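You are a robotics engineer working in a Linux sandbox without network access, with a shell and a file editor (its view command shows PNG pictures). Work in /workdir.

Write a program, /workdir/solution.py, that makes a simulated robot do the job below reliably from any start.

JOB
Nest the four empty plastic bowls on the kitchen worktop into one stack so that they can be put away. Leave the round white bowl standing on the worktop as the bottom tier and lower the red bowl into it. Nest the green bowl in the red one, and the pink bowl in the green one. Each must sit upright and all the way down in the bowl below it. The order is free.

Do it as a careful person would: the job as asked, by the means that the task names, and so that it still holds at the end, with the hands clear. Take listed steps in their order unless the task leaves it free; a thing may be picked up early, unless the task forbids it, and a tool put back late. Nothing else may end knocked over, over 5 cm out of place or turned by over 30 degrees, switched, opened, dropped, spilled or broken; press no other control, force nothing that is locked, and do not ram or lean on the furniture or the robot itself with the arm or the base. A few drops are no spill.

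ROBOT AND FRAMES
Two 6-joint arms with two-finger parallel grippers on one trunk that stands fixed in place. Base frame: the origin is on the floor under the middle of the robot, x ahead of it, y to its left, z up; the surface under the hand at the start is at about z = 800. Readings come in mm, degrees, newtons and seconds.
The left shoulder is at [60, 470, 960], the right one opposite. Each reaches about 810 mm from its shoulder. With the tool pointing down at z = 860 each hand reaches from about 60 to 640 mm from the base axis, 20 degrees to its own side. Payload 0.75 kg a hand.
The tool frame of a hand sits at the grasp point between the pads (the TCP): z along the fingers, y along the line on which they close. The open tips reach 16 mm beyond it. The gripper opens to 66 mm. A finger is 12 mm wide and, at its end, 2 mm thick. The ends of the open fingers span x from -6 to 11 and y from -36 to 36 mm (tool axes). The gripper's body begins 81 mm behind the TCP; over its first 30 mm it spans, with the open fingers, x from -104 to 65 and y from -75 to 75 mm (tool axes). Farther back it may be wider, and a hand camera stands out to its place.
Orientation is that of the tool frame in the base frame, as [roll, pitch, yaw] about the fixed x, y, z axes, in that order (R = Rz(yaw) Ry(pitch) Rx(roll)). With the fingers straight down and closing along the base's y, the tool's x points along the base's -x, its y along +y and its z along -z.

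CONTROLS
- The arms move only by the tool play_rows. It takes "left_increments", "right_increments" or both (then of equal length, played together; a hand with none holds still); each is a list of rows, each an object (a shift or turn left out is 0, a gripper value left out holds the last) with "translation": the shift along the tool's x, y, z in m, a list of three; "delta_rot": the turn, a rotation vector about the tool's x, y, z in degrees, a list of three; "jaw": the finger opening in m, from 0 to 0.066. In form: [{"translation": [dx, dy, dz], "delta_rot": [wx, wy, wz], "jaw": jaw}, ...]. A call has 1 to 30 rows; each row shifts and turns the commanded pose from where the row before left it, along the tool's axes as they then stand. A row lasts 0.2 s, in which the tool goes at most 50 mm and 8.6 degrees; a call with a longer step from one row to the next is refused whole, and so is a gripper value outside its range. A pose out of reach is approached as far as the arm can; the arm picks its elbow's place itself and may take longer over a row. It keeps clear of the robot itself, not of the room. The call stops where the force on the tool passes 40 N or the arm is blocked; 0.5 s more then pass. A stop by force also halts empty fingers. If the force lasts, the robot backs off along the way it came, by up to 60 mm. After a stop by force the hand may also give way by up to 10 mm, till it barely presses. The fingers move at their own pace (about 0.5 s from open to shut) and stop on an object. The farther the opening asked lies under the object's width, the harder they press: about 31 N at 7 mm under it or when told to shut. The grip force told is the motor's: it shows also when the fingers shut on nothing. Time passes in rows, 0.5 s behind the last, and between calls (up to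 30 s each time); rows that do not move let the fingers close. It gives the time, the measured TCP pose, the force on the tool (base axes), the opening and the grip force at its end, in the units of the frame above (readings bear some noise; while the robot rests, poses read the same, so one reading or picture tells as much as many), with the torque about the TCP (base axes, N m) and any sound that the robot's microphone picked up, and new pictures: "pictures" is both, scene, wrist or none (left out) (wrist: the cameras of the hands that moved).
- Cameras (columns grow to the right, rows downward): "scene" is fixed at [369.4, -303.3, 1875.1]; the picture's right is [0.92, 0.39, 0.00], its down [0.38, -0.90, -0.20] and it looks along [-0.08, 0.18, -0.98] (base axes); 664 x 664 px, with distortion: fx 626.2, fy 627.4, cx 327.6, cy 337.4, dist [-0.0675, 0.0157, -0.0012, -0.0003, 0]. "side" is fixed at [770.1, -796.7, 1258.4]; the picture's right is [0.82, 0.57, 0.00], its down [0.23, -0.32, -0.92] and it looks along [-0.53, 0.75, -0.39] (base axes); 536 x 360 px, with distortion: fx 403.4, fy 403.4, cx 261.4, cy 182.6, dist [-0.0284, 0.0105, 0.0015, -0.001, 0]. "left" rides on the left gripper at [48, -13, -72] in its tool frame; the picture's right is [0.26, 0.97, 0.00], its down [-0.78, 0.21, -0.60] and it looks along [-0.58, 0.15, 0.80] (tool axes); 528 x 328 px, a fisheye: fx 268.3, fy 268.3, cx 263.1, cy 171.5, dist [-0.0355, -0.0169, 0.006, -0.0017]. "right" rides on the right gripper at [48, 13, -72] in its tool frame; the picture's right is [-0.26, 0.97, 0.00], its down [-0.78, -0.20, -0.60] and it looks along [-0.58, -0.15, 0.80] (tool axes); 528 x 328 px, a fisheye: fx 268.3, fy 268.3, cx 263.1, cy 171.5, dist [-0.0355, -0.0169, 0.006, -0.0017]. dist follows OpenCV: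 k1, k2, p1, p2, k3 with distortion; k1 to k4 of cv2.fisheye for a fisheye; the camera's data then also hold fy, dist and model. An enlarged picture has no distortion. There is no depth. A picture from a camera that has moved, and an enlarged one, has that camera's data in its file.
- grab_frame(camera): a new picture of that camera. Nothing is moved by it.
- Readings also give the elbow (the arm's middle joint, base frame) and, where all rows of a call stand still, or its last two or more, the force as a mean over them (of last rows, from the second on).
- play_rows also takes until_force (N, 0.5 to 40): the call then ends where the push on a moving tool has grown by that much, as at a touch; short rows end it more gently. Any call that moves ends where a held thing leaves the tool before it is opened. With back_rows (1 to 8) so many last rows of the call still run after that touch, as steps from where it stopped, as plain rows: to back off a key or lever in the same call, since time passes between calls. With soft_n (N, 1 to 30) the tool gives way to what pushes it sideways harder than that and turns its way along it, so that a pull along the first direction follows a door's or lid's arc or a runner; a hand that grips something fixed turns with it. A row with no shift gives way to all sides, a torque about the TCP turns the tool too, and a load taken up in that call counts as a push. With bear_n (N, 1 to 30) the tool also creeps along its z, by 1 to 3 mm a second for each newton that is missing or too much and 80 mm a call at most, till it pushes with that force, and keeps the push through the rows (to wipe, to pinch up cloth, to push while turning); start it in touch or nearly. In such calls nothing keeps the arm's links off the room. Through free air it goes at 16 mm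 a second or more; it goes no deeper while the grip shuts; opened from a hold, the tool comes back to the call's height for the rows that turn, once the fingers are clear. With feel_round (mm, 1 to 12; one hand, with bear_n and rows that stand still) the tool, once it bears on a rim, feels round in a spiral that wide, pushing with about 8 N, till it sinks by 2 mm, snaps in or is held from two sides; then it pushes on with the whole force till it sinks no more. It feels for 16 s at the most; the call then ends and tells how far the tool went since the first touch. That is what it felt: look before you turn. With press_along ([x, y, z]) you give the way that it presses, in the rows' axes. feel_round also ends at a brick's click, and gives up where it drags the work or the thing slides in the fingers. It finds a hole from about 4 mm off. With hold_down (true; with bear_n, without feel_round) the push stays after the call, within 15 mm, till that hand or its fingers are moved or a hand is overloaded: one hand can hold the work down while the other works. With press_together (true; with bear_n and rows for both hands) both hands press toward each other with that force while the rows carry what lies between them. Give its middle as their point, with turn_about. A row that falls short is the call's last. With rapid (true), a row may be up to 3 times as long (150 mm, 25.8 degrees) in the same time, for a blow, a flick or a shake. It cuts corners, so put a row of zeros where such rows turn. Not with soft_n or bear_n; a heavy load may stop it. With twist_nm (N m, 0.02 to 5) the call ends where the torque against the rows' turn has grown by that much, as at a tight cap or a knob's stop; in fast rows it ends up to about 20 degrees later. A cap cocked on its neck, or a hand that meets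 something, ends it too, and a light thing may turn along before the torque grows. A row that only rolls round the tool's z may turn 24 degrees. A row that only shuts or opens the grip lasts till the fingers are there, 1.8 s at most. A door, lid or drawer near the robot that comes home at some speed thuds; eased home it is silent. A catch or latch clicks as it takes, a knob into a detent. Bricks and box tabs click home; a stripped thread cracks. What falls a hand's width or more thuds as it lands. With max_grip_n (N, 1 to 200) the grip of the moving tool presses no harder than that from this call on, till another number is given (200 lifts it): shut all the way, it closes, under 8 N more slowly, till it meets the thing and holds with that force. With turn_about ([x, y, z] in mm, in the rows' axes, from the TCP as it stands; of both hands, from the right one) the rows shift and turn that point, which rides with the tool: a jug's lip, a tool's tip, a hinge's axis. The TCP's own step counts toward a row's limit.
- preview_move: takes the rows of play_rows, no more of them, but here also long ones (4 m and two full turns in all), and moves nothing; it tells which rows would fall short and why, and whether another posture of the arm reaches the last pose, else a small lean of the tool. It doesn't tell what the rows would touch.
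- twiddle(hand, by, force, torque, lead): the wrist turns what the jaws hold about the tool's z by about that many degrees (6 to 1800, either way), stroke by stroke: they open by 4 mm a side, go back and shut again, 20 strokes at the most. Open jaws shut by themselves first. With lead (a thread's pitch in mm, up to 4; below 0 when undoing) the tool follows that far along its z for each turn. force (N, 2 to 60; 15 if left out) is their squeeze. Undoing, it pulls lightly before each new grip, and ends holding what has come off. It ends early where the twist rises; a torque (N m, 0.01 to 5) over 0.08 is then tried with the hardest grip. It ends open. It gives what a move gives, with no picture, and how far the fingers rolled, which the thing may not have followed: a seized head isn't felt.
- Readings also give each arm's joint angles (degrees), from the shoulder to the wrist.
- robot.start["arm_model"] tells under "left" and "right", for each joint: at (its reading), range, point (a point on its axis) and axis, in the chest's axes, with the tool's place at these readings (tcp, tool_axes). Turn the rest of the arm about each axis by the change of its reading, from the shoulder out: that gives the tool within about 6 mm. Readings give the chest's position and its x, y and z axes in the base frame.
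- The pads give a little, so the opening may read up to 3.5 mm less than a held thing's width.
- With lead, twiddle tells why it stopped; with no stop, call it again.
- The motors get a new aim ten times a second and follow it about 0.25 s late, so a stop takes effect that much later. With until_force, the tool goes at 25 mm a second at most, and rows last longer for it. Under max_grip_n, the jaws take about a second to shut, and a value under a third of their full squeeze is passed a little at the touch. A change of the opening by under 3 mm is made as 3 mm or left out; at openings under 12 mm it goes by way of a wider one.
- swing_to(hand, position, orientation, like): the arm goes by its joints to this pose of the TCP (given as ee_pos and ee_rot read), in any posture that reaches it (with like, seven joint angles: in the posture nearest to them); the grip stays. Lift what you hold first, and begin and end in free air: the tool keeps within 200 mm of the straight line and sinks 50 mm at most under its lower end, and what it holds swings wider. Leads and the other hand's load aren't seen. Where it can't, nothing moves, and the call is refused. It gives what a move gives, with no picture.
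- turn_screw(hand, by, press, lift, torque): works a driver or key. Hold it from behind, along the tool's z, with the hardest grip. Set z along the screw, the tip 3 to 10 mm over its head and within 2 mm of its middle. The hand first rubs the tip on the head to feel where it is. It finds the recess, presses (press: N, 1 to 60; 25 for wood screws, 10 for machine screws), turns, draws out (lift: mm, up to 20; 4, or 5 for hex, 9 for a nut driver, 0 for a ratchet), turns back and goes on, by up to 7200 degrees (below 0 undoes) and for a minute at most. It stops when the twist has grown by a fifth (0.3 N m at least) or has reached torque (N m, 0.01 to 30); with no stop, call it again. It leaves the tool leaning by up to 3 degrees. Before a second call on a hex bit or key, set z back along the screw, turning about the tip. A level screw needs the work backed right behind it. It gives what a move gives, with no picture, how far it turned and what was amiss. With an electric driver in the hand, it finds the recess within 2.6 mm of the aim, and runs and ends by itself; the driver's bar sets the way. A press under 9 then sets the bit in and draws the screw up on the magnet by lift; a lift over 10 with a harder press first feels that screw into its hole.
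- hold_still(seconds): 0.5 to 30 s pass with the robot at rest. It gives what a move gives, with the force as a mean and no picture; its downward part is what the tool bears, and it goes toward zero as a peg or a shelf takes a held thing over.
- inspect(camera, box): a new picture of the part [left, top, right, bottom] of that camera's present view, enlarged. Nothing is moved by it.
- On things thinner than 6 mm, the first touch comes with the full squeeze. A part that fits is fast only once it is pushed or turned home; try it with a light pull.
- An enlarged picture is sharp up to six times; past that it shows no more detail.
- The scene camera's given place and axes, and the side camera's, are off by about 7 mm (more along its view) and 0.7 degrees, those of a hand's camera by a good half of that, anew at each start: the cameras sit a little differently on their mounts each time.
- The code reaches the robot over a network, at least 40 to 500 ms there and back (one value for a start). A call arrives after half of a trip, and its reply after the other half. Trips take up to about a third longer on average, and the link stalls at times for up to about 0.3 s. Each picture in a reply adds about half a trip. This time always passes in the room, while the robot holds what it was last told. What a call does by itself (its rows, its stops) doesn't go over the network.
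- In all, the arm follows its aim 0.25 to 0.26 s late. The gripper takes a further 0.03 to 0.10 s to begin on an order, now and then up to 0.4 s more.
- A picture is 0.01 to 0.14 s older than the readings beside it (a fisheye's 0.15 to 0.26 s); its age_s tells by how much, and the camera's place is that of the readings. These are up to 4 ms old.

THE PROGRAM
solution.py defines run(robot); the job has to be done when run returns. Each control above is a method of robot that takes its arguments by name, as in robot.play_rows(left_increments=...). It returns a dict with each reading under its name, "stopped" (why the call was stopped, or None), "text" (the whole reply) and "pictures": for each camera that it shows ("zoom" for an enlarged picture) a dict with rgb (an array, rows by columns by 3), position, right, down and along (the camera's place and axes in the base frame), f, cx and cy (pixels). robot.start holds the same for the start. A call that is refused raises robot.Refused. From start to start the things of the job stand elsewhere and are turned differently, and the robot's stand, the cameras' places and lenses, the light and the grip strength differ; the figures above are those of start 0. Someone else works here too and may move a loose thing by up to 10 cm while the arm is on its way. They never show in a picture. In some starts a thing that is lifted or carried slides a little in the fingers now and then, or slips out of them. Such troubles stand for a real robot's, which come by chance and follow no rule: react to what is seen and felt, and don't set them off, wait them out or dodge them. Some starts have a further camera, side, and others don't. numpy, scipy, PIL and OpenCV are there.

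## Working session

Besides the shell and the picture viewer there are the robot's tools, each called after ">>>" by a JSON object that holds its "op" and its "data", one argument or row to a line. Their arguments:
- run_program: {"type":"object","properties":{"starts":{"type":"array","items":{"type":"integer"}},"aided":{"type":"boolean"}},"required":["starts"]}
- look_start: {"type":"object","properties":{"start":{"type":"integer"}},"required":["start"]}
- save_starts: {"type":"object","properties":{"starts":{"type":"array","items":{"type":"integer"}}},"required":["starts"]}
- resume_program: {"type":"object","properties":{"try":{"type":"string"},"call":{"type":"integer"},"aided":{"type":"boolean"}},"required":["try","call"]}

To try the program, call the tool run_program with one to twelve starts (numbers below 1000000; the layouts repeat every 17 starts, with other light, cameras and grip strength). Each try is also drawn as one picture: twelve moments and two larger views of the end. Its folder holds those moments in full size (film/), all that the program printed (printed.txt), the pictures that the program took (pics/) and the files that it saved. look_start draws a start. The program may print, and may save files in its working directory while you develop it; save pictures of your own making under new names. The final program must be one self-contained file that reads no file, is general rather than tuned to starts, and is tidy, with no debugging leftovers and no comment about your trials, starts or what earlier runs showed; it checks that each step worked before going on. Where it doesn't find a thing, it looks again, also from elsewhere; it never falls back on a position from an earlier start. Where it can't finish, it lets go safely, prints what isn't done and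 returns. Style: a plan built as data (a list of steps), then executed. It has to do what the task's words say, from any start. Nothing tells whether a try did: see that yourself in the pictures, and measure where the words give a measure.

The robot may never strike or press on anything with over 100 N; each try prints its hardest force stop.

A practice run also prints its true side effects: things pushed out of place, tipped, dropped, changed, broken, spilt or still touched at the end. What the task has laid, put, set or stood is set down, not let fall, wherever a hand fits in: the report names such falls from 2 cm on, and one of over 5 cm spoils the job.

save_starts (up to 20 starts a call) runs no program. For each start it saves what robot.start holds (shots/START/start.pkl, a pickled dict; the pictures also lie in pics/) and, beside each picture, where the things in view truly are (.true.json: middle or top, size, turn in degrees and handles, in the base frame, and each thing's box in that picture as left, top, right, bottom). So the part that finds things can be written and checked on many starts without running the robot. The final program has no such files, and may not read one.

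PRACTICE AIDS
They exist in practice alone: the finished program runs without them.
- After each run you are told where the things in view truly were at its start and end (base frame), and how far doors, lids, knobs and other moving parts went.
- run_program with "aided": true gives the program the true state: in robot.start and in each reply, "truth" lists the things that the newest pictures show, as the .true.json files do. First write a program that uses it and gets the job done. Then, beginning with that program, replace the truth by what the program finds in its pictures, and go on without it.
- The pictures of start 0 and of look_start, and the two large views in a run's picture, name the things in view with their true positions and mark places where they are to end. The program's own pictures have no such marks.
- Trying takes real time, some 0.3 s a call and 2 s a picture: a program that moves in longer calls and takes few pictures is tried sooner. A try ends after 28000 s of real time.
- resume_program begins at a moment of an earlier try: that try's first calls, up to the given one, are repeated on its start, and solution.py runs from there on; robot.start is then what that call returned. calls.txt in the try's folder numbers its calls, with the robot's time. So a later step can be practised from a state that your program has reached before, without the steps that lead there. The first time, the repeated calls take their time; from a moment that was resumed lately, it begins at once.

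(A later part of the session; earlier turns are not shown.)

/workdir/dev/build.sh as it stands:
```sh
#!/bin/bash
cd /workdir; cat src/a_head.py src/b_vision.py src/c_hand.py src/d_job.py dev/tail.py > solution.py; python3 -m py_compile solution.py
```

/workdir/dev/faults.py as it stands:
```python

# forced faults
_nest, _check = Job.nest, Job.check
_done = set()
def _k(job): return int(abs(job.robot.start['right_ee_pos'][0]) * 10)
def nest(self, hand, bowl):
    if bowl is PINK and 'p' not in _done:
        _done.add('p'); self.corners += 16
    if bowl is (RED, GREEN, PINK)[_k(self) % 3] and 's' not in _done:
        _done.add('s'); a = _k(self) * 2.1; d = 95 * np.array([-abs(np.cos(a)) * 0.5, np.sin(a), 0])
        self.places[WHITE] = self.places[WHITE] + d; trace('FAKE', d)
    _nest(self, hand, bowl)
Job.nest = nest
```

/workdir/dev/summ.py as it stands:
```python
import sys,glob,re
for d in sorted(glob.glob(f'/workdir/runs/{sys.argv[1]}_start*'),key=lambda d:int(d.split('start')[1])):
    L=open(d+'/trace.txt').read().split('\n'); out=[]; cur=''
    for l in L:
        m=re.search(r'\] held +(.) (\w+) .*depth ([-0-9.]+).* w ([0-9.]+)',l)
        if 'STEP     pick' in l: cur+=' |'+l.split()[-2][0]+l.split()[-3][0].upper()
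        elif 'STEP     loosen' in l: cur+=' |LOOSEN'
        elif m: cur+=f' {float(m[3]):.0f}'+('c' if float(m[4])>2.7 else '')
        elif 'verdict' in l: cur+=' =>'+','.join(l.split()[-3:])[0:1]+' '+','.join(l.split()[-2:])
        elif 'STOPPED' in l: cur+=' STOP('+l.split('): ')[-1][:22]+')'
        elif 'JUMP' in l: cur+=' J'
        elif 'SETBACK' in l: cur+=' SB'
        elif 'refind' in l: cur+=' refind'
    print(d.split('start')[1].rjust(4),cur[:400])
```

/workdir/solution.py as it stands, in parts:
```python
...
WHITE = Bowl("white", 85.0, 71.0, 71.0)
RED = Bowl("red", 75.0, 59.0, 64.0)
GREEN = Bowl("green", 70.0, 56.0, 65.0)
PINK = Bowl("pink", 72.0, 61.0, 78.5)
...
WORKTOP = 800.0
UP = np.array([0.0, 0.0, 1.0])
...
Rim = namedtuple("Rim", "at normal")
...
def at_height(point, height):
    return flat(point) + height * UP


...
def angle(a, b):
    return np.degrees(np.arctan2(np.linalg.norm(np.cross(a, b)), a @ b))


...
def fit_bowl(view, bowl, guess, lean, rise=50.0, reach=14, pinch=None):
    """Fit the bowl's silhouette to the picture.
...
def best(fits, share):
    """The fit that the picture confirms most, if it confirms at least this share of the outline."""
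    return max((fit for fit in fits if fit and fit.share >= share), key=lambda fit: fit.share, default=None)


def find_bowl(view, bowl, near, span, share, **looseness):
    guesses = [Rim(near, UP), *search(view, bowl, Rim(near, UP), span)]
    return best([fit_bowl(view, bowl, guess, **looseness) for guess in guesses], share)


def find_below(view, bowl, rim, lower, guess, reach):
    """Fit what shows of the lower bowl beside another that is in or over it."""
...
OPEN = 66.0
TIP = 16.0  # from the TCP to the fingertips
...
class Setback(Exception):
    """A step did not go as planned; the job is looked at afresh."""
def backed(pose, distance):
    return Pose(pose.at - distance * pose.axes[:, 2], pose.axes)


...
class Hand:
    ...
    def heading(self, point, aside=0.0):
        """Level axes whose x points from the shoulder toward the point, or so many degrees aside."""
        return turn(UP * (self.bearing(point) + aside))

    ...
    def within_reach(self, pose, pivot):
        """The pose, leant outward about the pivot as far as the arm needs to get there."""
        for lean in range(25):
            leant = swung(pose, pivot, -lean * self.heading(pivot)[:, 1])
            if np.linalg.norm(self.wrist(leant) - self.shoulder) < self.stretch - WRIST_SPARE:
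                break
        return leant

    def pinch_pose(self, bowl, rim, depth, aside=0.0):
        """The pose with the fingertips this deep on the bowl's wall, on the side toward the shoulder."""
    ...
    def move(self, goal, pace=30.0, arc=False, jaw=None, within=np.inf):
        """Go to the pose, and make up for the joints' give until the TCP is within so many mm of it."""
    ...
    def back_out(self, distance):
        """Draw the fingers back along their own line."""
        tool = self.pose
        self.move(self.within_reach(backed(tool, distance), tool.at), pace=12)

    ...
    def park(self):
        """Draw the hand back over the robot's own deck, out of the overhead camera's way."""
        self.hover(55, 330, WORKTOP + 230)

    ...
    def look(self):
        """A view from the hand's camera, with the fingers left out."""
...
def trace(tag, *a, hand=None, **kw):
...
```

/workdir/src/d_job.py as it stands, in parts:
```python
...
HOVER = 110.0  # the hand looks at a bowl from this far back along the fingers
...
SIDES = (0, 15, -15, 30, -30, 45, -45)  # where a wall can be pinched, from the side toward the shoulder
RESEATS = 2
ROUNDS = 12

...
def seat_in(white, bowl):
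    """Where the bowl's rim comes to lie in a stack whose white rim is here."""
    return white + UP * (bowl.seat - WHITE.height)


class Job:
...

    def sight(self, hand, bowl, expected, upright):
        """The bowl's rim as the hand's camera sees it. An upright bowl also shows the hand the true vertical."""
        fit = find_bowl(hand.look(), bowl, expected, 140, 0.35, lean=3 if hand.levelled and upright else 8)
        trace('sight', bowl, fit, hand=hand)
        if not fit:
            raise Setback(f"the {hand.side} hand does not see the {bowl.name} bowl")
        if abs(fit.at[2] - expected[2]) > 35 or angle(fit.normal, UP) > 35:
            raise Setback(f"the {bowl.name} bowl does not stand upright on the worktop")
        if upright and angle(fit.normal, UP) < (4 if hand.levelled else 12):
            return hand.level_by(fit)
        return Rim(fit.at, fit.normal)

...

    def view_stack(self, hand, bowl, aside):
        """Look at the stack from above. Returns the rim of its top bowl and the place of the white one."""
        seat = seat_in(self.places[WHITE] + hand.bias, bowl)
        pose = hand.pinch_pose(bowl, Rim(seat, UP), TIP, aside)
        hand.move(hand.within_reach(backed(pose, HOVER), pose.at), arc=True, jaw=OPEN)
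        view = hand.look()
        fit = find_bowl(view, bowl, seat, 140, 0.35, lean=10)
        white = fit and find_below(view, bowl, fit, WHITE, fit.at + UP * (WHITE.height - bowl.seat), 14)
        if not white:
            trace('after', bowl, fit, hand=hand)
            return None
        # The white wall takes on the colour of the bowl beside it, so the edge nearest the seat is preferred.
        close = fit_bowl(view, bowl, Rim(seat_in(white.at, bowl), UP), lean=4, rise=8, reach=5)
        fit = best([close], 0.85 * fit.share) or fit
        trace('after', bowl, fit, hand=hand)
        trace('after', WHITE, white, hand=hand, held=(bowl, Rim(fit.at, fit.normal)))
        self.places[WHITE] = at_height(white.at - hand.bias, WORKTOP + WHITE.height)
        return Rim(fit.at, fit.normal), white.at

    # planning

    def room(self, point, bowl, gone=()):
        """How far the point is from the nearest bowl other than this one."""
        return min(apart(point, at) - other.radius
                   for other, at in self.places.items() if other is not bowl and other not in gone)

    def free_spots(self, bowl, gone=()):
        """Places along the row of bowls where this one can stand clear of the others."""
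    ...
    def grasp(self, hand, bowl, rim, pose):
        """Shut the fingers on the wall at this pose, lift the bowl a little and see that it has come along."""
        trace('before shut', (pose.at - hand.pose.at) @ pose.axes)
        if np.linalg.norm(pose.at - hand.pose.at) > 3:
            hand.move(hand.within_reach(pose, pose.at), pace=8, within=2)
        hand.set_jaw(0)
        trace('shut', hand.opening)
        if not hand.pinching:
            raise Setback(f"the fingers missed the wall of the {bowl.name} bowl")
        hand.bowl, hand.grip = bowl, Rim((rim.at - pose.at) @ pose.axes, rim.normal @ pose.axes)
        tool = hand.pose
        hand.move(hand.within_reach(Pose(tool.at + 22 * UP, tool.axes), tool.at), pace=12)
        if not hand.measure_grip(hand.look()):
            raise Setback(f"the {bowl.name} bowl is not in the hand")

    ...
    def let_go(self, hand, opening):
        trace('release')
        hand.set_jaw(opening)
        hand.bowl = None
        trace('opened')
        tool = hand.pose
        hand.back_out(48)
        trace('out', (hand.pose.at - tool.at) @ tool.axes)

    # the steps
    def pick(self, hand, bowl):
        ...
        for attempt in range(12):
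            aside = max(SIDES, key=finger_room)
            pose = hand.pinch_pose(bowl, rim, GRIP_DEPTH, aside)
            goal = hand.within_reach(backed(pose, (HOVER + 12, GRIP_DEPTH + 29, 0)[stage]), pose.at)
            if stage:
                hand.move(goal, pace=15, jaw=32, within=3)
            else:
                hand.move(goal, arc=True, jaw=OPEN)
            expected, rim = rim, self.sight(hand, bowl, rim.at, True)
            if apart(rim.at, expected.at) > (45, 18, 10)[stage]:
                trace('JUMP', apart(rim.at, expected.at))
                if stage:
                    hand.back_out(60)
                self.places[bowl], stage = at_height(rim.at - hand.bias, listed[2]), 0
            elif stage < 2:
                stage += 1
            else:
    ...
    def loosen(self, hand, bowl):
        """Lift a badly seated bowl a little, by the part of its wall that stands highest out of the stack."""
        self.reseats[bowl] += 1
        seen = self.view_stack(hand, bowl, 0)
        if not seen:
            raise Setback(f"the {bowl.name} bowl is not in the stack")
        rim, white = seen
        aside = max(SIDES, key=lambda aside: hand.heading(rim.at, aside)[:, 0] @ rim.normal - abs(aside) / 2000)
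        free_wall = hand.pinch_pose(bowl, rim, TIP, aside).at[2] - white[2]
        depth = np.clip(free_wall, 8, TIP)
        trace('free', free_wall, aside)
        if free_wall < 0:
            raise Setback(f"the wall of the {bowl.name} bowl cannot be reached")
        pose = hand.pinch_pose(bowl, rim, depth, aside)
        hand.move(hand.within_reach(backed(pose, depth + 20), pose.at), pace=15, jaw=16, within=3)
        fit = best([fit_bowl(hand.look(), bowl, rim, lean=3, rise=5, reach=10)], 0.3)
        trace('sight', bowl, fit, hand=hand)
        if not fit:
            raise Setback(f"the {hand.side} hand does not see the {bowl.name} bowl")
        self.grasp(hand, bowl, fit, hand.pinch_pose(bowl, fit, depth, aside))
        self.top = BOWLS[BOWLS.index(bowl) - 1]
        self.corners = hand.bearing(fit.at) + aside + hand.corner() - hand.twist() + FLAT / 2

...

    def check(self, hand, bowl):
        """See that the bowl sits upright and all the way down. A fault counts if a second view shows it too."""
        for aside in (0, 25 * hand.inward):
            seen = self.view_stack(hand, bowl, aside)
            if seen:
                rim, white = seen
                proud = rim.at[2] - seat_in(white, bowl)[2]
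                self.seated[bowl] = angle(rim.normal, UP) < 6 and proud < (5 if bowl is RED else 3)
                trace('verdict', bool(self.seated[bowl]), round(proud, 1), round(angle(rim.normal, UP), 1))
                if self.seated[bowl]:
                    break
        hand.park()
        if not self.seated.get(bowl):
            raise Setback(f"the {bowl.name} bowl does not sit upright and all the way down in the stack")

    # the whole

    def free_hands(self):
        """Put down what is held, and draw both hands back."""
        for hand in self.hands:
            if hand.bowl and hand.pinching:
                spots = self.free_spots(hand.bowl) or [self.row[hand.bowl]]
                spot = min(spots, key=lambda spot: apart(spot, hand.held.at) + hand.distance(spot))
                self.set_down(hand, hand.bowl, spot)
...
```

View /workdir/pics/m.png

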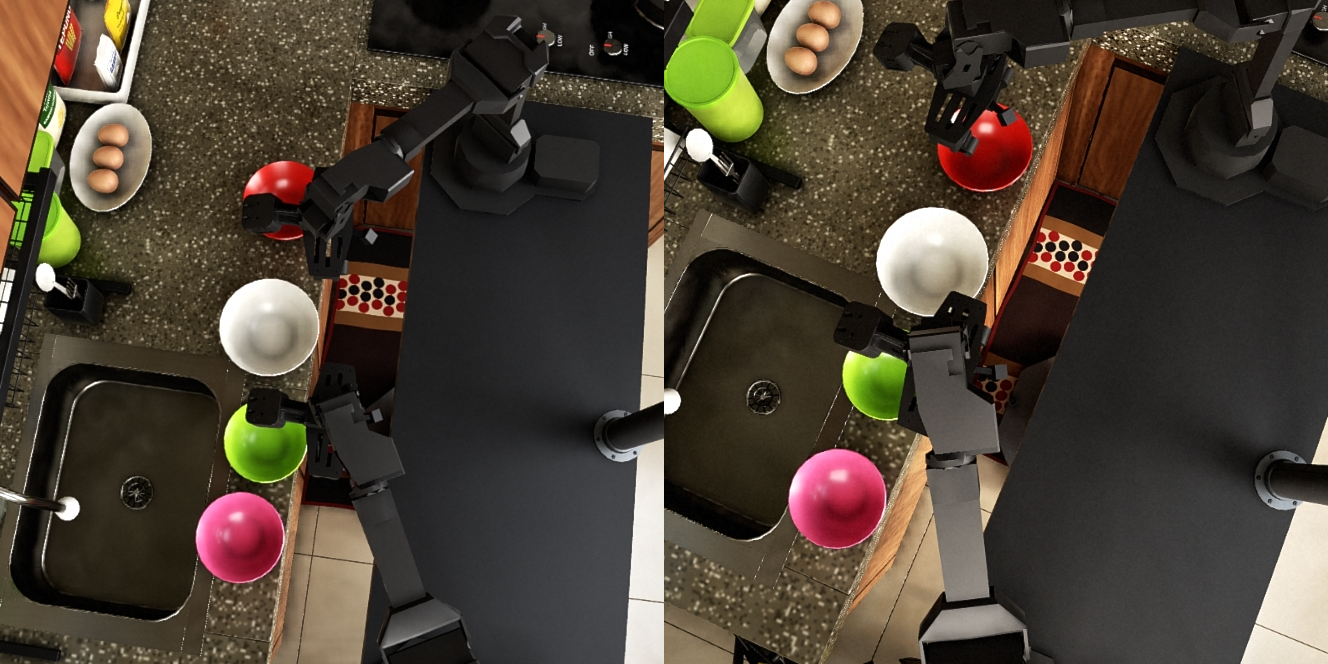

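```bash
cd /workdir && cp -r src dev/src_012 && python3 - <<'EOF'
p='src/d_job.py'; s=open(p).read()
a=s.index('    def view_stack('); b=s.index('    # planning')
s=s[:a]+'''    def stack_views(self, hand, bowl):
        """Look at the stack from above, from one side after another. Yields its top rim and the white one's place."""
        for aside in hand.inward * np.array([0, 22, -15, 40]):
            seat = seat_in(self.places[WHITE] + hand.bias, bowl)
            beside = hand.heading(seat, aside) @ [10, 22 * hand.inward, 0]  # from here the fingers hide little
            pose = hand.pinch_pose(bowl, Rim(seat + beside, UP), TIP, aside)
            hand.move(hand.within_reach(backed(pose, HOVER + 20), pose.at), arc=True, jaw=OPEN)
            view = hand.look()
            fit = find_bowl(view, bowl, seat, 140, 0.35, lean=10)
            white = fit and find_below(view, bowl, fit, WHITE, fit.at + UP * (WHITE.height - bowl.seat), 14)
            if white and white.share > 0.25:
                # The white wall takes on the colour of the bowl beside it, so the edge nearest the seat is preferred.
                close = fit_bowl(view, bowl, Rim(seat_in(white.at, bowl), UP), lean=4, rise=8, reach=5)
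                fit = best([close], 0.85 * fit.share) or fit
                trace('after', bowl, fit, hand=hand)
                trace('after', WHITE, white, hand=hand, held=(bowl, Rim(fit.at, fit.normal)))
                self.places[WHITE] = at_height(white.at - hand.bias, WORKTOP + WHITE.height)
                yield Rim(fit.at, fit.normal), white.at
                continue
            trace('after', bowl, fit, hand=hand); trace('nowhite', white and white.share)

'''+s[b:]
s=s.replace('''        seen = self.view_stack(hand, bowl, 0)
        if not seen:
            raise Setback(f"the {bowl.name} bowl is not in the stack")
        rim, white = seen
''','''        rim, white = next(self.stack_views(hand, bowl), (None, None))
        if not rim:
            raise Setback(f"the {bowl.name} bowl is not in the stack")
''')
a=s.index('    def check('); b=s.index('    # the whole')
s=s[:a]+'''    def check(self, hand, bowl):
        """See that the bowl sits upright and all the way down. If the first view doubts it, two of three decide."""
        verdicts = []
        for rim, white in self.stack_views(hand, bowl):
            proud = rim.at[2] - seat_in(white, bowl)[2]
            verdicts.append(angle(rim.normal, UP) < 6 and proud < MOST_PROUD[bowl])
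            trace('verdict', bool(verdicts[-1]), round(proud, 1), round(angle(rim.normal, UP), 1))
            self.seated[bowl] = 2 * sum(verdicts) >= len(verdicts)
            if verdicts[0] or verdicts.count(verdicts[-1]) == 2:
                break
        hand.park()
        if not self.seated.get(bowl):
            raise Setback(f"the {bowl.name} bowl does not sit upright and all the way down in the stack")

'''+s[b:]
s=s.replace('''RESEATS = 2
''','''MOST_PROUD = {RED: 5.0, GREEN: 2.5, PINK: 1.5}  # how far over its seat a rim may be seen to lie
RESEATS = 2
''')
s=s.replace('def sight(self, hand, bowl, expected, upright):','def sight(self, hand, bowl, expected):')
s=s.replace('lean=3 if hand.levelled and upright else 8','lean=3 if hand.levelled else 8')
s=s.replace('if upright and angle(fit.normal, UP) < (4','if angle(fit.normal, UP) < (4')
s=s.replace('self.sight(hand, bowl, rim.at, True)','self.sight(hand, bowl, rim.at)')
s=s.replace('''        tool = hand.pose
        hand.back_out(48)
        trace('out', (hand.pose.at - tool.at) @ tool.axes)
''','''        hand.back_out(48)
        trace('out')
''')
open(p,'w').write(s)
EOF
dev/build.sh && cat dev/faults.py >> solution.py && python3 -m py_compile solution.py && echo ok
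```

```text
ok
```

>>> {"op": "run_program", "data": {
  "starts": [18,22,25,20,27,35,36,37,40,41,43,44],
  "aided": true
}}

```text
start 18: the program ran to its end; ended at 149 s after 107 calls; force stops 0; side effects: none; picture: runs/013_start18/film.png
truly, at the start (base frame, mm): soup bowl middle [428.0, -360.0, 830.0], turned -151.0 degrees; soup bowl middle [405.0, -100.0, 836.0], turned -90.0 degrees; dessert bowl middle [400.0, 80.0, 828.0], turned -90.0 degrees; coconut bowl middle [400.0, 250.0, 831.0], turned -90.0 degrees
truly, at the end (base frame, mm): soup bowl middle [405.0, -95.0, 834.0], turned -115.0 degrees; soup bowl middle [405.0, -95.0, 836.0], turned -84.0 degrees; dessert bowl middle [405.0, -95.0, 836.0], turned -78.0 degrees; coconut bowl middle [405.0, -95.0, 848.0], turned -42.0 degrees
Setback: the pink bowl does not sit upright and all the way down in the stack
The four bowls are nested.

start 22: the program ran to its end; ended at 148 s after 105 calls; force stops 0; side effects: none; picture: runs/013_start22/film.png
truly, at the start (base frame, mm): soup bowl middle [536.0, -328.0, 830.0], turned -94.0 degrees; soup bowl middle [455.0, -100.0, 836.0], turned -90.0 degrees; dessert bowl middle [450.0, 80.0, 828.0], turned -90.0 degrees; coconut bowl middle [453.0, 275.0, 831.0], turned -80.0 degrees; saucepan middle [182.0, -968.0, 948.0], turned -140.0 degrees; oil bottle cap middle [700.0, -828.0, 991.0], turned -90.0 degrees; oil bottle middle [700.0, -828.0, 899.0], turned -90.0 degrees
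truly, at the end (base frame, mm): soup bowl middle [453.0, -104.0, 834.0], turned -89.0 degrees; soup bowl middle [451.0, -103.0, 836.0], turned -89.0 degrees; dessert bowl middle [453.0, -104.0, 836.0], turned -87.0 degrees; coconut bowl middle [453.0, -104.0, 848.0], turned -123.0 degrees
Setback: the pink bowl does not sit upright and all the way down in the stack
The four bowls are nested.

start 25: the program ran to its end; ended at 153 s after 101 calls; force stops 0; side effects: none; picture: runs/013_start25/film.png
truly, at the start (base frame, mm): soup bowl middle [510.0, -305.0, 830.0], turned -163.0 degrees; soup bowl middle [403.0, -67.0, 836.0], turned -82.0 degrees; dessert bowl middle [389.0, 125.0, 828.0], turned -165.0 degrees; coconut bowl middle [401.0, 332.0, 831.0], turned -165.0 degrees; saucepan middle [132.0, -968.0, 948.0], turned -140.0 degrees; oil bottle cap middle [650.0, -828.0, 991.0], turned -90.0 degrees; oil bottle middle [650.0, -828.0, 899.0], turned -90.0 degrees; rice cooker lid middle [640.0, -1005.0, 1013.0], turned to -0.0 degrees (shut 0.0, open 88.0)
truly, at the end (base frame, mm): soup bowl middle [402.0, -60.0, 834.0], turned -148.0 degrees; soup bowl middle [402.0, -61.0, 836.0], turned -77.0 degrees; dessert bowl middle [402.0, -60.0, 836.0], turned 177.0 degrees; coconut bowl middle [402.0, -60.0, 848.0], turned -147.0 degrees
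truly, parts that move: rice cooker lid turns from 0 (shut) to 88 (open) degrees: -0 at the start, -0 to -0 on the way, -0 at the end; bike handlebar turns from -60 (shut) to 60 (open) degrees: -42 at the start, -42 to -42 on the way, -42 at the end
Setback: the pink bowl does not sit upright and all the way down in the stack
The four bowls are nested.

start 20: the program ran to its end; ended at 267 s after 160 calls; force stops 0; side effects: none; picture: runs/013_start20/film.png
truly, at the start (base frame, mm): soup bowl middle [500.0, -401.0, 830.0], turned -83.0 degrees; soup bowl middle [587.0, -120.0, 836.0], turned -103.0 degrees; dessert bowl middle [450.0, 80.0, 828.0], turned -90.0 degrees; coconut bowl middle [446.0, 316.0, 831.0], turned -179.0 degrees
truly, at the end (base frame, mm): soup bowl middle [583.0, -136.0, 834.0], turned -79.0 degrees; soup bowl middle [584.0, -134.0, 836.0], turned -115.0 degrees; dessert bowl middle [583.0, -136.0, 836.0], turned -156.0 degrees; coconut bowl middle [583.0, -136.0, 848.0], turned 132.0 degrees
Setback: the pink bowl does not sit upright and all the way down in the stack
Setback: the pink bowl does not sit upright and all the way down in the stack
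The four bowls are nested.

start 27: the program ran to its end; ended at 215 s after 126 calls; force stops 1, the hardest at 40 N; side effects: none; picture: runs/013_start27/film.png
truly, at the start (base frame, mm): soup bowl middle [530.0, -306.0, 830.0], turned 13.0 degrees; soup bowl middle [526.0, -80.0, 836.0], turned 94.0 degrees; dessert bowl middle [517.0, 121.0, 828.0], turned -1.0 degrees; coconut bowl middle [502.0, 322.0, 831.0], turned -74.0 degrees; saucepan middle [232.0, -968.0, 948.0], turned -140.0 degrees; rice cooker lever middle [603.0, -950.0, 868.0], slid to -0.0 (shut 0.0, open 18.0); oil bottle cap middle [750.0, -828.0, 991.0], turned -90.0 degrees
truly, at the end (base frame, mm): soup bowl middle [519.0, -85.0, 834.0], turned 23.0 degrees; soup bowl middle [518.0, -85.0, 836.0], turned 96.0 degrees; dessert bowl middle [519.0, -85.0, 836.0], turned -13.0 degrees; coconut bowl middle [519.0, -85.0, 848.0], turned -49.0 degrees
truly, parts that move: rice cooker lever slides from 0 (shut) to 18 (open) mm: -0 at the start, -0 to -0 on the way, -0 at the end; bike handlebar turns from -60 (shut) to 60 (open) degrees: -42 at the start, -42 to -42 on the way, -42 at the end
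Setback: the pink bowl does not sit upright and all the way down in the stack
The four bowls are nested.

start 35: the program ran to its end; ended at 220 s after 149 calls; force stops 0; side effects: none; picture: runs/013_start35/film.png
truly, at the start (base frame, mm): soup bowl middle [428.0, -360.0, 830.0], turned -151.0 degrees; soup bowl middle [405.0, -100.0, 836.0], turned -90.0 degrees; dessert bowl middle [400.0, 80.0, 828.0], turned -90.0 degrees; coconut bowl middle [400.0, 250.0, 831.0], turned -90.0 degrees; steel fork middle [725.0, -100.0, 889.0], turned -178.0 degrees
truly, at the end (base frame, mm): soup bowl middle [401.0, -93.0, 834.0], turned -106.0 degrees; soup bowl middle [401.0, -94.0, 836.0], turned -79.0 degrees; dessert bowl middle [401.0, -93.0, 836.0], turned -68.0 degrees; coconut bowl middle [401.0, -92.0, 853.0], turned -22.0 degrees
Setback: the pink bowl does not sit upright and all the way down in the stack
Setback: the stack is not in sight
Setback: the pink bowl does not sit upright and all the way down in the stack
Setback: the pink bowl does not sit upright and all the way down in the stack
Not done: the pink bowl was not seen to sit upright and all the way down

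start 36: the program ran to its end; ended at 214 s after 119 calls; force stops 0; side effects: none; picture: runs/013_start36/film.png
truly, at the start (base frame, mm): soup bowl middle [474.0, -374.0, 830.0], turned -171.0 degrees; soup bowl middle [466.0, -142.0, 836.0], turned 21.0 degrees; dessert bowl middle [436.0, 61.0, 828.0], turned -88.0 degrees; coconut bowl middle [455.0, 315.0, 831.0], turned -85.0 degrees
truly, at the end (base frame, mm): soup bowl middle [470.0, -148.0, 834.0], turned -166.0 degrees; soup bowl middle [469.0, -146.0, 836.0], turned 14.0 degrees; dessert bowl middle [470.0, -148.0, 836.0], turned -128.0 degrees; coconut bowl middle [470.0, -148.0, 848.0], turned -128.0 degrees
truly, parts that move: bike handlebar turns from -60 (shut) to 60 (open) degrees: -42 at the start, -42 to -42 on the way, -42 at the end
Setback: the pink bowl does not sit upright and all the way down in the stack
The four bowls are nested.

start 37: the program ran to its end; ended at 193 s after 121 calls; force stops 0; side effects: none; picture: runs/013_start37/film.png
truly, at the start (base frame, mm): soup bowl middle [500.0, -401.0, 830.0], turned -83.0 degrees; soup bowl middle [587.0, -120.0, 836.0], turned -103.0 degrees; dessert bowl middle [450.0, 80.0, 828.0], turned -90.0 degrees; coconut bowl middle [446.0, 316.0, 831.0], turned -179.0 degrees
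truly, at the end (base frame, mm): soup bowl middle [580.0, -122.0, 834.0], turned -62.0 degrees; soup bowl middle [579.0, -123.0, 836.0], turned -101.0 degrees; dessert bowl middle [580.0, -122.0, 836.0], turned -135.0 degrees; coconut bowl middle [580.0, -122.0, 848.0], turned 81.0 degrees
truly, parts that move: bike handlebar turns from -60 (shut) to 60 (open) degrees: -42 at the start, -42 to -42 on the way, -42 at the end
Setback: the pink bowl does not sit upright and all the way down in the stack
The four bowls are nested.

start 40: the program ran to its end; ended at 180 s after 124 calls; force stops 0; side effects: none; picture: runs/013_start40/film.png
truly, at the start (base frame, mm): soup bowl middle [428.0, -360.0, 830.0], turned -21.0 degrees; soup bowl middle [405.0, -100.0, 836.0], turned -90.0 degrees; dessert bowl middle [399.0, 127.0, 828.0], turned 81.0 degrees; coconut bowl middle [398.0, 381.0, 831.0], turned -117.0 degrees
truly, at the end (base frame, mm): soup bowl middle [438.0, -96.0, 834.0], turned -19.0 degrees; soup bowl middle [439.0, -94.0, 836.0], turned -92.0 degrees; dessert bowl middle [438.0, -96.0, 839.0], turned 66.0 degrees; coconut bowl middle [438.0, -96.0, 850.0], turned -114.0 degrees
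truly, parts that move: bike handlebar turns from -60 (shut) to 60 (open) degrees: -42 at the start, -42 to -42 on the way, -42 at the end
Setback: the green bowl does not sit upright and all the way down in the stack
Setback: the wall of the green bowl cannot be reached
Setback: the fingers missed the wall of the green bowl
Setback: the pink bowl does not sit upright and all the way down in the stack
Not done: the green bowl was not seen to sit upright and all the way down

start 41: the program ran to its end; ended at 144 s after 107 calls; force stops 0; side effects: none; picture: runs/013_start41/film.png
truly, at the start (base frame, mm): soup bowl middle [489.0, -299.0, 830.0], turned 110.0 degrees; soup bowl middle [455.0, -100.0, 836.0], turned -90.0 degrees; dessert bowl middle [442.0, 92.0, 828.0], turned -105.0 degrees; coconut bowl middle [457.0, 291.0, 831.0], turned 94.0 degrees
truly, at the end (base frame, mm): soup bowl middle [453.0, -105.0, 834.0], turned 124.0 degrees; soup bowl middle [451.0, -105.0, 836.0], turned -91.0 degrees; dessert bowl middle [453.0, -105.0, 836.0], turned -127.0 degrees; coconut bowl middle [453.0, -105.0, 848.0], turned 53.0 degrees
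truly, parts that move: bike handlebar turns from -60 (shut) to 60 (open) degrees: -42 at the start, -42 to -42 on the way, -42 at the end
Setback: the pink bowl does not sit upright and all the way down in the stack
The four bowls are nested.

start 43: the program ran to its end; ended at 215 s after 131 calls; force stops 0; side effects: none; picture: runs/013_start43/film.png
truly, at the start (base frame, mm): soup bowl middle [527.0, -357.0, 830.0], turned 59.0 degrees; soup bowl middle [455.0, -100.0, 836.0], turned -90.0 degrees; dessert bowl middle [450.0, 80.0, 828.0], turned -90.0 degrees; coconut bowl middle [446.0, 262.0, 831.0], turned -72.0 degrees
truly, at the end (base frame, mm): soup bowl middle [450.0, -89.0, 834.0], turned 104.0 degrees; soup bowl middle [451.0, -88.0, 836.0], turned -82.0 degrees; dessert bowl middle [450.0, -89.0, 836.0], turned -74.0 degrees; coconut bowl middle [450.0, -89.0, 848.0], turned -38.0 degrees
Setback: the pink bowl does not sit upright and all the way down in the stack
Setback: the stack is not in sight
The four bowls are nested.

start 44: the program ran to its end; ended at 239 s after 136 calls; force stops 0; side effects: none; picture: runs/013_start44/film.png
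truly, at the start (base frame, mm): soup bowl middle [530.0, -306.0, 830.0], turned 13.0 degrees; soup bowl middle [526.0, -80.0, 836.0], turned 94.0 degrees; dessert bowl middle [517.0, 121.0, 828.0], turned -1.0 degrees; coconut bowl middle [502.0, 322.0, 831.0], turned -74.0 degrees
truly, at the end (base frame, mm): soup bowl middle [518.0, -87.0, 834.0], turned 24.0 degrees; soup bowl middle [519.0, -85.0, 836.0], turned 96.0 degrees; dessert bowl middle [518.0, -87.0, 836.0], turned -13.0 degrees; coconut bowl middle [518.0, -87.0, 848.0], turned -121.0 degrees
truly, parts that move: bike handlebar turns from -60 (shut) to 60 (open) degrees: -42 at the start, -42 to -42 on the way, -42 at the end
Setback: the pink bowl does not sit upright and all the way down in the stack
The four bowls are nested.
```

```bash
cd /workdir && python3 dev/summ.py 013 && grep -v "  mv " runs/013_start40/trace.txt | cut -c1-230 | sed -n 1,200p | awk '/STEP     nest (left|right) green/{f=1} f' | head -50
```

```text
  18  |rR 28 26 26 =>T -0.4,1.3 |gR 26 27 27 =>T -0.8,1.9 |pL 25 28 refind 28 27 =>F 5.0,2.6 =>F 6.1,2.4 SB |LOOSEN 15c 15c =>T -1.1,1.9
  20  |rR 27 27 refind 27 29 =>T 1.2,0.3 |gR 31c 31c 31c =>T -0.8,1.5 |pL J 26 22 18 |pR 29 30 28 =>F 4.5,1.0 =>F 5.2,1.8 SB |LOOSEN 12c 10c J 11c 10c =>F 3.4,2.3 =>F 4.8,3.1 SB |LOOSEN 8 6 =>T -1.2,0.6
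  22  |rR 29 30 30 =>T -2.2,0.8 |gR 26 28 26 =>T -1.1,2.8 |pL 28 22 refind 6 4 =>F 4.7,1.1 =>F 4.8,1.9 SB |LOOSEN 8 8 =>T -0.9,1.9
  25  |rR 32c 37c 24c =>T -1.9,1.7 |gL 25 25 25 =>T -1.5,1.5 |pL 31c 31c refind 30c 31c =>F 7.3,7.6 =>F 6.8,6.6 SB |LOOSEN 18 18 =>T -1.3,1.5
  27  |rR 32 32 30 =>T -0.1,0.9 |gL 26c 25c 26c |gR 27 27 refind 28 27 =>T -1.1,1.6 |pL 31 STOP(the force on the tool ) 30 31 =>F 4.5,3.5 =>F 4.7,4.1 SB |LOOSEN 21c 21c =>T -1.5,1.4
  35  |rR 29 29 29 =>T -0.7,1.4 |gR 26 24 refind 25 27 =>T -0.5,1.8 |pL 27 27 27 =>F 6.3,5.4 =>F 6.4,4.1 SB |LOOSEN 12 11 refind SB 11 11 |pR 32 35 32 =>F 2.9,1.7 =>F 3.6,2.8 SB |LOOSEN 14 13 =>F 3.1,1.7 =>F 1.8,1.6 SB
  36  |rR 29 27 refind 27 28 =>T -2.2,1.6 |gR 31c 31c 30c =>T -0.9,1.9 |pL 29 27 27 |pR 28 33 26 =>F 4.9,2.6 =>F 6.7,2.3 SB |LOOSEN 18c 18c =>T -1.5,2.5
  37  |rR 28 27 30 =>T -0.8,1.8 |gR 30c 29c 29c =>T -0.3,2.1 |pL 26 25 26 |pR 28 25 refind 25 24 =>F 4.2,1.2 =>F 5.4,0.2 SB |LOOSEN 18c 16c =>T -1.1,1.1
  40  |rR J 28c 31c 30c =>T -0.5,1.0 |gL 26 26 refind 26 26 =>F 3.9,4.1 =>F 4.8,4.7 SB |LOOSEN SB |LOOSEN SB |pL 31 31 31 =>F 9.6,5.7 =>F 7.4,7.3 SB |LOOSEN 21 23 =>T 0.8,2.1
  41  |rR 28 30 32 =>T -1.1,0.5 |gR 25 24 25 =>T -1.4,2.0 |pL 30 29 refind 24 25 =>F 5.3,2.4 =>F 3.4,4.0 SB |LOOSEN 14c 14c =>T -1.2,1.7
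  43  |rR 27 29 28 =>T -0.7,1.2 |gR 26 26 25 =>T -1.8,1.6 |pL 27 24 refind 28 28 =>F 6.5,7.5 =>F 6.3,6.1 SB |LOOSEN 15 15 refind SB 21 14 |pR 32 33 34 =>T -0.3,1.5
  44  |rR 26 28 29 =>T -1.6,0.7 |gL 27c 27c 27c |gR 27 26 refind 26 26 =>T -0.7,0.9 |pL 28 27 27 |pR 27 27 25 =>F 6.2,9.3 =>F 6.5,9.8 SB |LOOSEN 12 13 =>T -2.3,2.0
[ 42  63.6] STEP     nest left green None
[ 42  63.6] FAKE     [-43.4  38.6   0. ]
[ 42  63.6] aside    11.37194951413818 18.0
[ 43  65.8] lifted    | r[403 -99 863]t0y-15 w[ 402 -101  871]t0y-88 g[397 128 953]t1y78 p[398 381 861]t0y-117
[ 45  68.6] held     l green sh 0.29/0.55 at [359.1 -63.8 953.3] n [-0.7 -1.1] err [ 0.1  0.2 -2.4] tilt 2 depth 26.0 tool [ 0.4 60.  14. ] [-1.9 21.2] w 2.2
[ 45  68.6] base     l white None
[ 45  68.6] base     l red   None
[ 47  71.8] refind   Fit(at=array([403.4, -85.6, 865.8]), normal=array([-0., -0.,  1.]), share=np.float64(0.9666666666666667), seen=np.float64(1.0))
[ 47  71.8] aside    8.569145657661224 18.0
[ 50  76.7] held     l green sh 0.30/0.55 at [410.2 -95.4 954.4] n [-0.2 -0.1] err [ 0.2 -0.4 -1.4] tilt 1 depth 25.8 tool [ 0.5 60.1 14.2] [-1.8 21.2] w 2.2
[ 50  76.7] base     l white sh 0.23/0.26 at [ 400.  -101.2  870.7] n [0.1 0. ] err [-2.  -0.2 -0.5] tilt 0 rel [10.1  5.8 83.6] true [ 8.   6.  84.5]
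[ 50  76.7] aside    9.474594108003075 18.0
[ 52  79.3] held     l green sh 0.31/0.55 at [ 401.  -102.1  903.7] n [ 0.  -0.1] err [ 2.   0.9 -1. ] tilt 1 depth 25.9 tool [ 0.4 60.1 14.1] [-1.7 21.2] w 2.2
[ 52  79.3] base     l white sh 0.19/0.19 at [ 402.5 -100.3  869.8] n [0.1 0. ] err [ 0.5  0.7 -1.5] tilt 0 rel [-1.5 -1.7 33.9] true [-3.  -2.  33.5]
[ 52  79.3] aside    9.254987736692826 18.0
[ 54  81.1] base     l white sh 0.20/0.23 at [ 404.1 -100.4  869.3] n [ 0.1 -0. ] err [ 2.1  0.6 -1.9] tilt 0 rel [-4.2 -1.4 14.4] true [-5.  -2.  13.5]
[ 54  81.1] gap      20.0 [-4.2 -1.4 20.4]
[ 54  81.1] release   | r[403 -99 863]t0y-15 w[ 402 -101  871]t0y-88 g[ 397 -103  885]t0y73 p[398 381 861]t0y-117
[ 55  82.4] opened    | r[400 -99 864]t1y-17 w[ 401 -100  871]t1y-89 g[ 399 -101  871]t2y71 p[398 381 861]t0y-117
[ 56  84.5] out       | r[ 401 -101  863]t0y-17 w[ 400 -100  871]t0y-89 g[398 -99 870]t4y71 p[398 381 861]t0y-117
[ 56  84.5] STEP     check left green None
[ 58  86.1] after    l green sh 0.99/1.00 at [398.8 -99.2 869.7] n [ 3.8 -1.5] err [ 0.8 -0.2 -0.1] tilt 4
[ 58  86.1] after    l white sh 0.95/0.95 at [399.  -99.  871.8] n [ 0.8 -0.2] err [-1.   1.   0.6] tilt 0 rel [-0.2 -0.3 -2.1] true [-2.   1.  -1.5]
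[ 58  86.1] verdict  False 3.9 4.1
[ 60  88.7] after    l green sh 0.94/1.00 at [391.5 -98.4 864.7] n [ 4.4 -1.5] err [-6.5  0.6 -5.1] tilt 4
[ 60  88.7] after    l white sh 0.99/1.00 at [391.8 -98.4 865.9] n [ 1.9 -0.3] err [-8.2  1.6 -5.3] tilt 0 rel [-0.2  0.  -1.2] true [-2.   1.  -1.5]
[ 60  88.7] verdict  False 4.8 4.7
[ 61  92.5] SETBACK  the green bowl does not sit upright and all the way down in the stack | r[ 401 -101  863]t0y-17 w[ 400 -100  871]t0y-89 g[398 -99 870]t4y71 p[398 381 861]t0y-117
[ 62  92.5] found    None pink (array([393.6, 399.3, 861.1]), np.float64(0.99))
[ 62  92.5] found    None green (array([399.8, -84.2, 858. ]), np.float64(1.0))
[ 62  92.5] survey   green | r[ 401 -101  863]t0y-17 w[ 400 -100  871]t0y-89 g[398 -99 870]t4y71 p[398 381 861]t0y-117
[ 62  92.5] STEP     loosen right green None
[ 64  95.4] after    r green sh 0.97/1.00 at [391.  -93.8 866.8] n [ 2.2 -1.4] err [-7.   5.2 -3. ] tilt 4
[ 64  95.4] after    r white sh 0.65/0.76 at [391.6 -93.3 869.4] n [-0.   0.7] err [-8.4  6.7 -1.9] tilt 0 rel [-0.6 -0.6 -2.6] true [-2.   1.  -1.5]
[ 64  95.4] free     -0.13180728068482495 -45
[ 64  95.4] SETBACK  the wall of the green bowl cannot be reached | r[ 401 -101  863]t0y-17 w[ 400 -100  871]t0y-89 g[398 -99 870]t4y71 p[398 381 861]t0y-117
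[ 66  98.0] found    None pink (array([393.6, 399.4, 861.1]), np.float64(1.0))
[ 66  98.0] found    None green (array([399.8, -84.3, 858. ]), np.float64(1.0))
[ 66  98.0] survey   green | r[ 401 -101  863]t0y-17 w[ 400 -100  871]t0y-89 g[398 -99 870]t4y71 p[398 381 861]t0y-117
[ 66  98.0] STEP     loosen right green None
[ 68 100.9] after    r green sh 0.95/0.98 at [390.9 -93.6 866.6] n [ 2.1 -1.2] err [-7.1  5.4 -3.1] tilt 4
[ 68 100.9] after    r white sh 0.67/0.77 at [391.9 -92.9 868.5] n [-0.1  0.7] err [-8.1  7.1 -2.8] tilt 0 rel [-1.  -0.7 -1.8] true [-2.   1.  -1.5]
[ 68 100.9] free     0.1152515071058815 -30
[ 71 104.9] sight    r green sh 0.53/0.76 at [395.5 -85.8 867.5] n [ 2.1 -2.8] err [-2.5 13.2 -2.2] tilt 4
[ 71 104.9] before shut [-5.8 -7.3 28.2]
[ 74 109.3] shut     0.0 | r[423 -94 871]t15y-17 w[425 -93 880]t15y-89 g[420 -94 876]t12y71 p[398 381 861]t0y-117
[ 74 109.3] SETBACK  the fingers missed the wall of the green bowl | r[423 -94 871]t15y-17 w[425 -93 880]t15y-89 g[420 -94 876]t12y71 p[398 381 861]t0y-117
[ 78 115.5] found    None pink (array([393.5, 399.2, 861.1]), np.float64(1.0))
[ 78 115.5] found    None green (array([440.1, -74.1, 857.8]), np.float64(0.92))
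[ 78 115.5] survey   green | r[439 -90 863]t0y-16 w[438 -90 871]t0y-87 g[440 -90 867]t0y70 p[398 381 861]t0y-117
```

```bash
cd /workdir && python3 dev/rel.py red 011 012 013 | cut -c1-130; echo; python3 dev/rel.py green 011 012 013 | cut -c1-130
```

```text
011_start1   r dep   29 w 2.2 h  22 rad    1 tan    1 t1 mis  13 | open z875 t1 lo t1 | end z863 t0 mis   4
011_start2   r dep   26 w 2.4 h  24 rad    0 tan    2 t2 mis   3 | open z866 t3 lo t0 | end z863 t0 mis  -1
011_start3   r dep   30 w 2.2 h  23 rad   -1 tan   -1 t1 mis  10 | open z873 t5 lo t1 | end z863 t0 mis   2
011_start4   r dep   32 w 3.8 h  24 rad    2 tan   -2 t1 mis  16 | open z879 t2 lo t2 | end z863 t1 mis -13
011_start5   r dep   29 w 2.2 h  23 rad    1 tan    2 t1 mis  12 | open z876 t1 lo t2 | end z863 t0 mis   1
011_start7   r dep   28 w 2.2 h  24 rad    0 tan   -1 t1 mis   5 | open z870 t5 lo t1 | end z863 t0 mis   5
011_start8   r dep   24 w 3.4 h  23 rad    0 tan    1 t0 mis   9 | open z867 t5 lo t0 | end z863 t0 mis   1
011_start11  r dep   26 w 2.2 h  25 rad   -0 tan   -1 t1 mis   8 | open z873 t7 lo t1 | end z863 t0 mis   3
011_start12  r dep   25 w 2.4 h  26 rad   -2 tan    1 t2 mis   5 | open z866 t6 lo t0 | end z863 t0 mis   3
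011_start13  r dep   28 w 2.3 h  24 rad   -1 tan    2 t0 mis   3 | open z868 t2 lo t1 | end z863 t0 mis  -2
011_start14  r dep   25 w 2.2 h  22 rad    1 tan   -0 t0 mis  12 | open z875 t3 lo t2 | end z863 t0 mis   4
011_start39  r dep   29 w 3.1 h  19 rad    0 tan   -3 t1 mis  12 | open z877 t4 lo t2 | end z863 t0 mis   3
012_start15  r dep   26 w 2.2 h  23 rad   -2 tan    2 t1 mis   6 | open z870 t6 lo t1 | end z863 t0 mis   5
012_start16  r dep   33 w 2.3 h  19 rad    6 tan    3 t2 mis   9 | open z881 t4 lo t5 | end z863 t0 mis   1
012_start18  r dep   28 w 2.3 h  21 rad    1 tan   -1 t1 mis  13 | open z874 t3 lo t2 | end z863 t0 mis   7
012_start19  r dep   32 w 2.2 h  20 rad    2 tan   -0 t1 mis   2 | open z873 t2 lo t3 | end z863 t0 mis  -1
012_start20  r dep   13 w 2.3 h  14 rad    0 tan   -1 t1 mis  10 | open z869 t6 lo t2 | end z863 t0 mis   4
012_start22  r dep   30 w 2.3 h  22 rad    1 tan    0 t1 mis  11 | open z877 t2 lo t3 | end z863 t0 mis   2
012_start25  r dep   29 w 3.2 h  19 rad    0 tan    1 t1 mis   9 | open z877 t1 lo t4 | end z863 t0 mis  -1
012_start27  r dep   28 w 2.3 h  20 rad    1 tan   -2 t1 mis   2 | open z871 t1 lo t2 | end z863 t0 mis  -2
012_start30  r dep   22 w 2.3 h  22 rad   -3 tan    6 t2 mis   2 | open z867 t3 lo t1 | end z863 t0 mis  -1
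012_start31  r dep   25 w 2.2 h  22 rad   -1 tan    1 t1 mis  12 | open z875 t0 lo t2 | end z863 t0 mis   2
012_start33  r dep   15 w 2.1 h  17 rad   -0 tan    4 t1 mis   8 | open z870 t6 lo t3 | end z863 t0 mis   3
012_start38  r dep   25 w 3.4 h  23 rad   -2 tan    1 t3 mis -15 | open z877 t2 lo t2 | end z863 t0 mis  -2
013_start18  r dep   26 w 2.3 h  23 rad   -1 tan    1 t1 mis  13 | open z872 t2 lo t1 | end z863 t0 mis   7
013_start20  r dep   29 w 2.3 h  23 rad    1 tan   -1 t1 mis  10 | open z873 t7 lo t2 | end z863 t0 mis  -1
013_start22  r dep   30 w 2.3 h  21 rad    1 tan    0 t1 mis  11 | open z878 t2 lo t3 | end z863 t0 mis   1
013_start25  r dep   24 w 3.5 h  23 rad    1 tan    1 t2 mis  11 | open z875 t1 lo t0 | end z863 t0 mis   3
013_start27  r dep   30 w 2.0 h  20 rad    2 tan   -1 t1 mis   2 | open z873 t1 lo t2 | end z863 t0 mis   0
013_start35  r dep   29 w 2.2 h  21 rad    0 tan    1 t0 mis  13 | open z876 t2 lo t2 | end z863 t0 mis   9
013_start36  r dep   28 w 2.7 h  21 rad    0 tan    0 t0 mis   4 | open z870 t1 lo t1 | end z863 t0 mis  -1
013_start37  r dep   30 w 2.2 h  21 rad    0 tan    0 t1 mis  10 | open z874 t7 lo t3 | end z863 t0 mis   4
013_start40  r dep   30 w 3.8 h  22 rad    2 tan   -1 t1 mis  14 | open z880 t3 lo t3 | end z863 t0 mis   1
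013_start41  r dep   32 w 2.2 h  20 rad    3 tan    0 t2 mis   5 | open z875 t7 lo t3 | end z863 t0 mis   6
013_start43  r dep   28 w 2.2 h  21 rad    1 tan    4 t1 mis   7 | open z871 t5 lo t2 | end z863 t0 mis   5
013_start44  r dep   29 w 2.1 h  21 rad    1 tan    3 t1 mis   2 | open z872 t1 lo t2 | end z863 t0 mis   0

011_start1   r dep   26 w 2.2 h  25 rad   -2 tan    1 t0 mis  10 | open z869 t3 lo t0 | end z864 t0 mis   3
011_start2   r dep   27 w 4.2 h  22 rad    3 tan   -1 t1 mis   1 | open z869 t2 lo t0 | end z864 t0 mis   0
011_start3   r dep   29 w 3.4 h  22 rad    0 tan   -1 t1 mis   8 | open z873 t3 lo t2 | end z864 t0 mis   2
011_start4   r dep   29 w 3.1 h  23 rad    0 tan   -1 t0 mis  -8 | open z872 t4 lo t1 | end z864 t0 mis   0
011_start5   r dep   29 w 2.3 h  23 rad    1 tan    0 t1 mis  11 | open z872 t3 lo t0 | end z864 t0 mis   5
011_start7   r dep   22 w 2.1 h  20 rad   -1 tan   -1 t1 mis  -2 | open z866 t2 lo t0 | end z864 t0 mis  -1
011_start8   l dep   26 w 2.2 h  23 rad   -0 tan   -2 t1 mis   3 | open z867 t5 lo t0 | end z864 t0 mis   1
011_start11  r dep   26 w 4.1 h  25 rad   -2 tan   -3 t2 mis   4 | open z870 t5 lo t1 | end z864 t0 mis   3
011_start12  r dep   28 w 4.1 h  22 rad    2 tan   -1 t1 mis   3 | open z872 t5 lo t1 | end z864 t0 mis   2
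011_start13  r dep   24 w 3.4 h  23 rad    1 tan   -2 t1 mis   3 | open z867 t4 lo t0 | end z864 t0 mis   3
011_start14  r dep   30 w 2.4 h  21 rad   -1 tan   -4 t2 mis  12 | open z872 t5 lo t2 | end z864 t0 mis   4
011_start39  r dep   26 w 2.4 h  26 rad   -2 tan   -1 t0 mis  11 | open z869 t2 lo t1 | end z864 t0 mis   2
012_start15  r dep   26 w 4.0 h  22 rad    1 tan    0 t1 mis  -1 | open z868 t2 lo t0 | end z864 t0 mis  -1
012_start16  r dep   26 w 2.3 h  25 rad   -3 tan   -0 t2 mis   4 | open z866 t2 lo t0 | end z864 t0 mis   4
012_start18  r dep   27 w 2.3 h  23 rad   -1 tan   -1 t1 mis   5 | open z867 t2 lo t1 | end z864 t0 mis   4
012_start19  r dep   26 w 4.2 h  17 rad    1 tan    1 t1 mis  -1 | open z871 t2 lo t2 | end z864 t0 mis  -1
012_start20  r dep   27 w 3.8 h  21 rad    1 tan    1 t2 mis   6 | open z869 t4 lo t1 | end z864 t0 mis   0
012_start22  r dep   20 w 2.0 h  22 rad   -2 tan   -2 t2 mis   8 | open z866 t3 lo t0 | end z864 t0 mis   6
012_start25  l dep   26 w 2.2 h  24 rad    1 tan   -3 t1 mis   6 | open z867 t5 lo t0 | end z864 t0 mis   0
012_start27  r dep   29 w 2.0 h  19 rad    0 tan    0 t1 mis   3 | open z871 t2 lo t4 | end z864 t0 mis   0
012_start30  r dep   30 w 4.0 h  19 rad    2 tan    1 t1 mis   0 | open z872 t1 lo t2 | end z864 t0 mis   2
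012_start31  r dep   25 w 2.2 h  20 rad   -0 tan   -1 t0 mis   9 | open z871 t2 lo t1 | end z864 t0 mis   4
012_start33  l dep   28 w 3.8 h  21 rad    4 tan    1 t1 mis  -1 | open z871 t2 lo t1 | end z864 t0 mis  -1
012_start38  r dep   28 w 3.4 h  24 rad    1 tan   -1 t1 mis -14 | open z874 t0 lo t1 | end z871 t9 mis -12
012_start38  r dep   12 w 2.2 h  12 rad    4 tan    2 t1 mis -17 | open z871 t2 lo t2 | end z868 t1 mis -16
013_start18  r dep   27 w 2.3 h  23 rad   -1 tan   -1 t1 mis   5 | open z867 t3 lo t1 | end z864 t0 mis   4
013_start20  r dep   31 w 3.8 h  20 rad   -1 tan   -1 t1 mis  12 | open z878 t2 lo t3 | end z864 t0 mis   4
013_start22  r dep   26 w 2.0 h  24 rad   -4 tan   -1 t1 mis   7 | open z867 t4 lo t1 | end z864 t0 mis   4
013_start25  l dep   25 w 2.2 h  23 rad   -0 tan   -2 t1 mis   1 | open z867 t2 lo t1 | end z864 t0 mis   0
013_start27  r dep   27 w 2.0 h  21 rad   -2 tan    1 t1 mis   0 | open z869 t1 lo t2 | end z864 t0 mis   0
013_start35  r dep   27 w 2.2 h  23 rad   -1 tan   -1 t1 mis   4 | open z868 t4 lo t2 | end z864 t0 mis   4
013_start36  r dep   30 w 3.8 h  20 rad   -1 tan   -0 t0 mis  -1 | open z872 t1 lo t2 | end z864 t0 mis  -1
013_start37  r dep   29 w 4.0 h  20 rad   -1 tan   -0 t1 mis   6 | open z875 t1 lo t4 | end z864 t0 mis   1
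013_start40  l dep   26 w 2.2 h  21 rad    0 tan   -7 t0 mis  16 | open z871 t2 lo t1 | end z870 t4 mis  16
013_start41  r dep   25 w 2.2 h  21 rad   -1 tan   -0 t1 mis  -1 | open z868 t1 lo t2 | end z864 t0 mis  -1
013_start43  r dep   25 w 2.2 h  23 rad   -1 tan    1 t2 mis  -1 | open z865 t2 lo t0 | end z864 t0 mis  -2
013_start44  r dep   26 w 2.1 h  21 rad   -5 tan    0 t1 mis  -1 | open z868 t1 lo t3 | end z864 t0 mis   0
```

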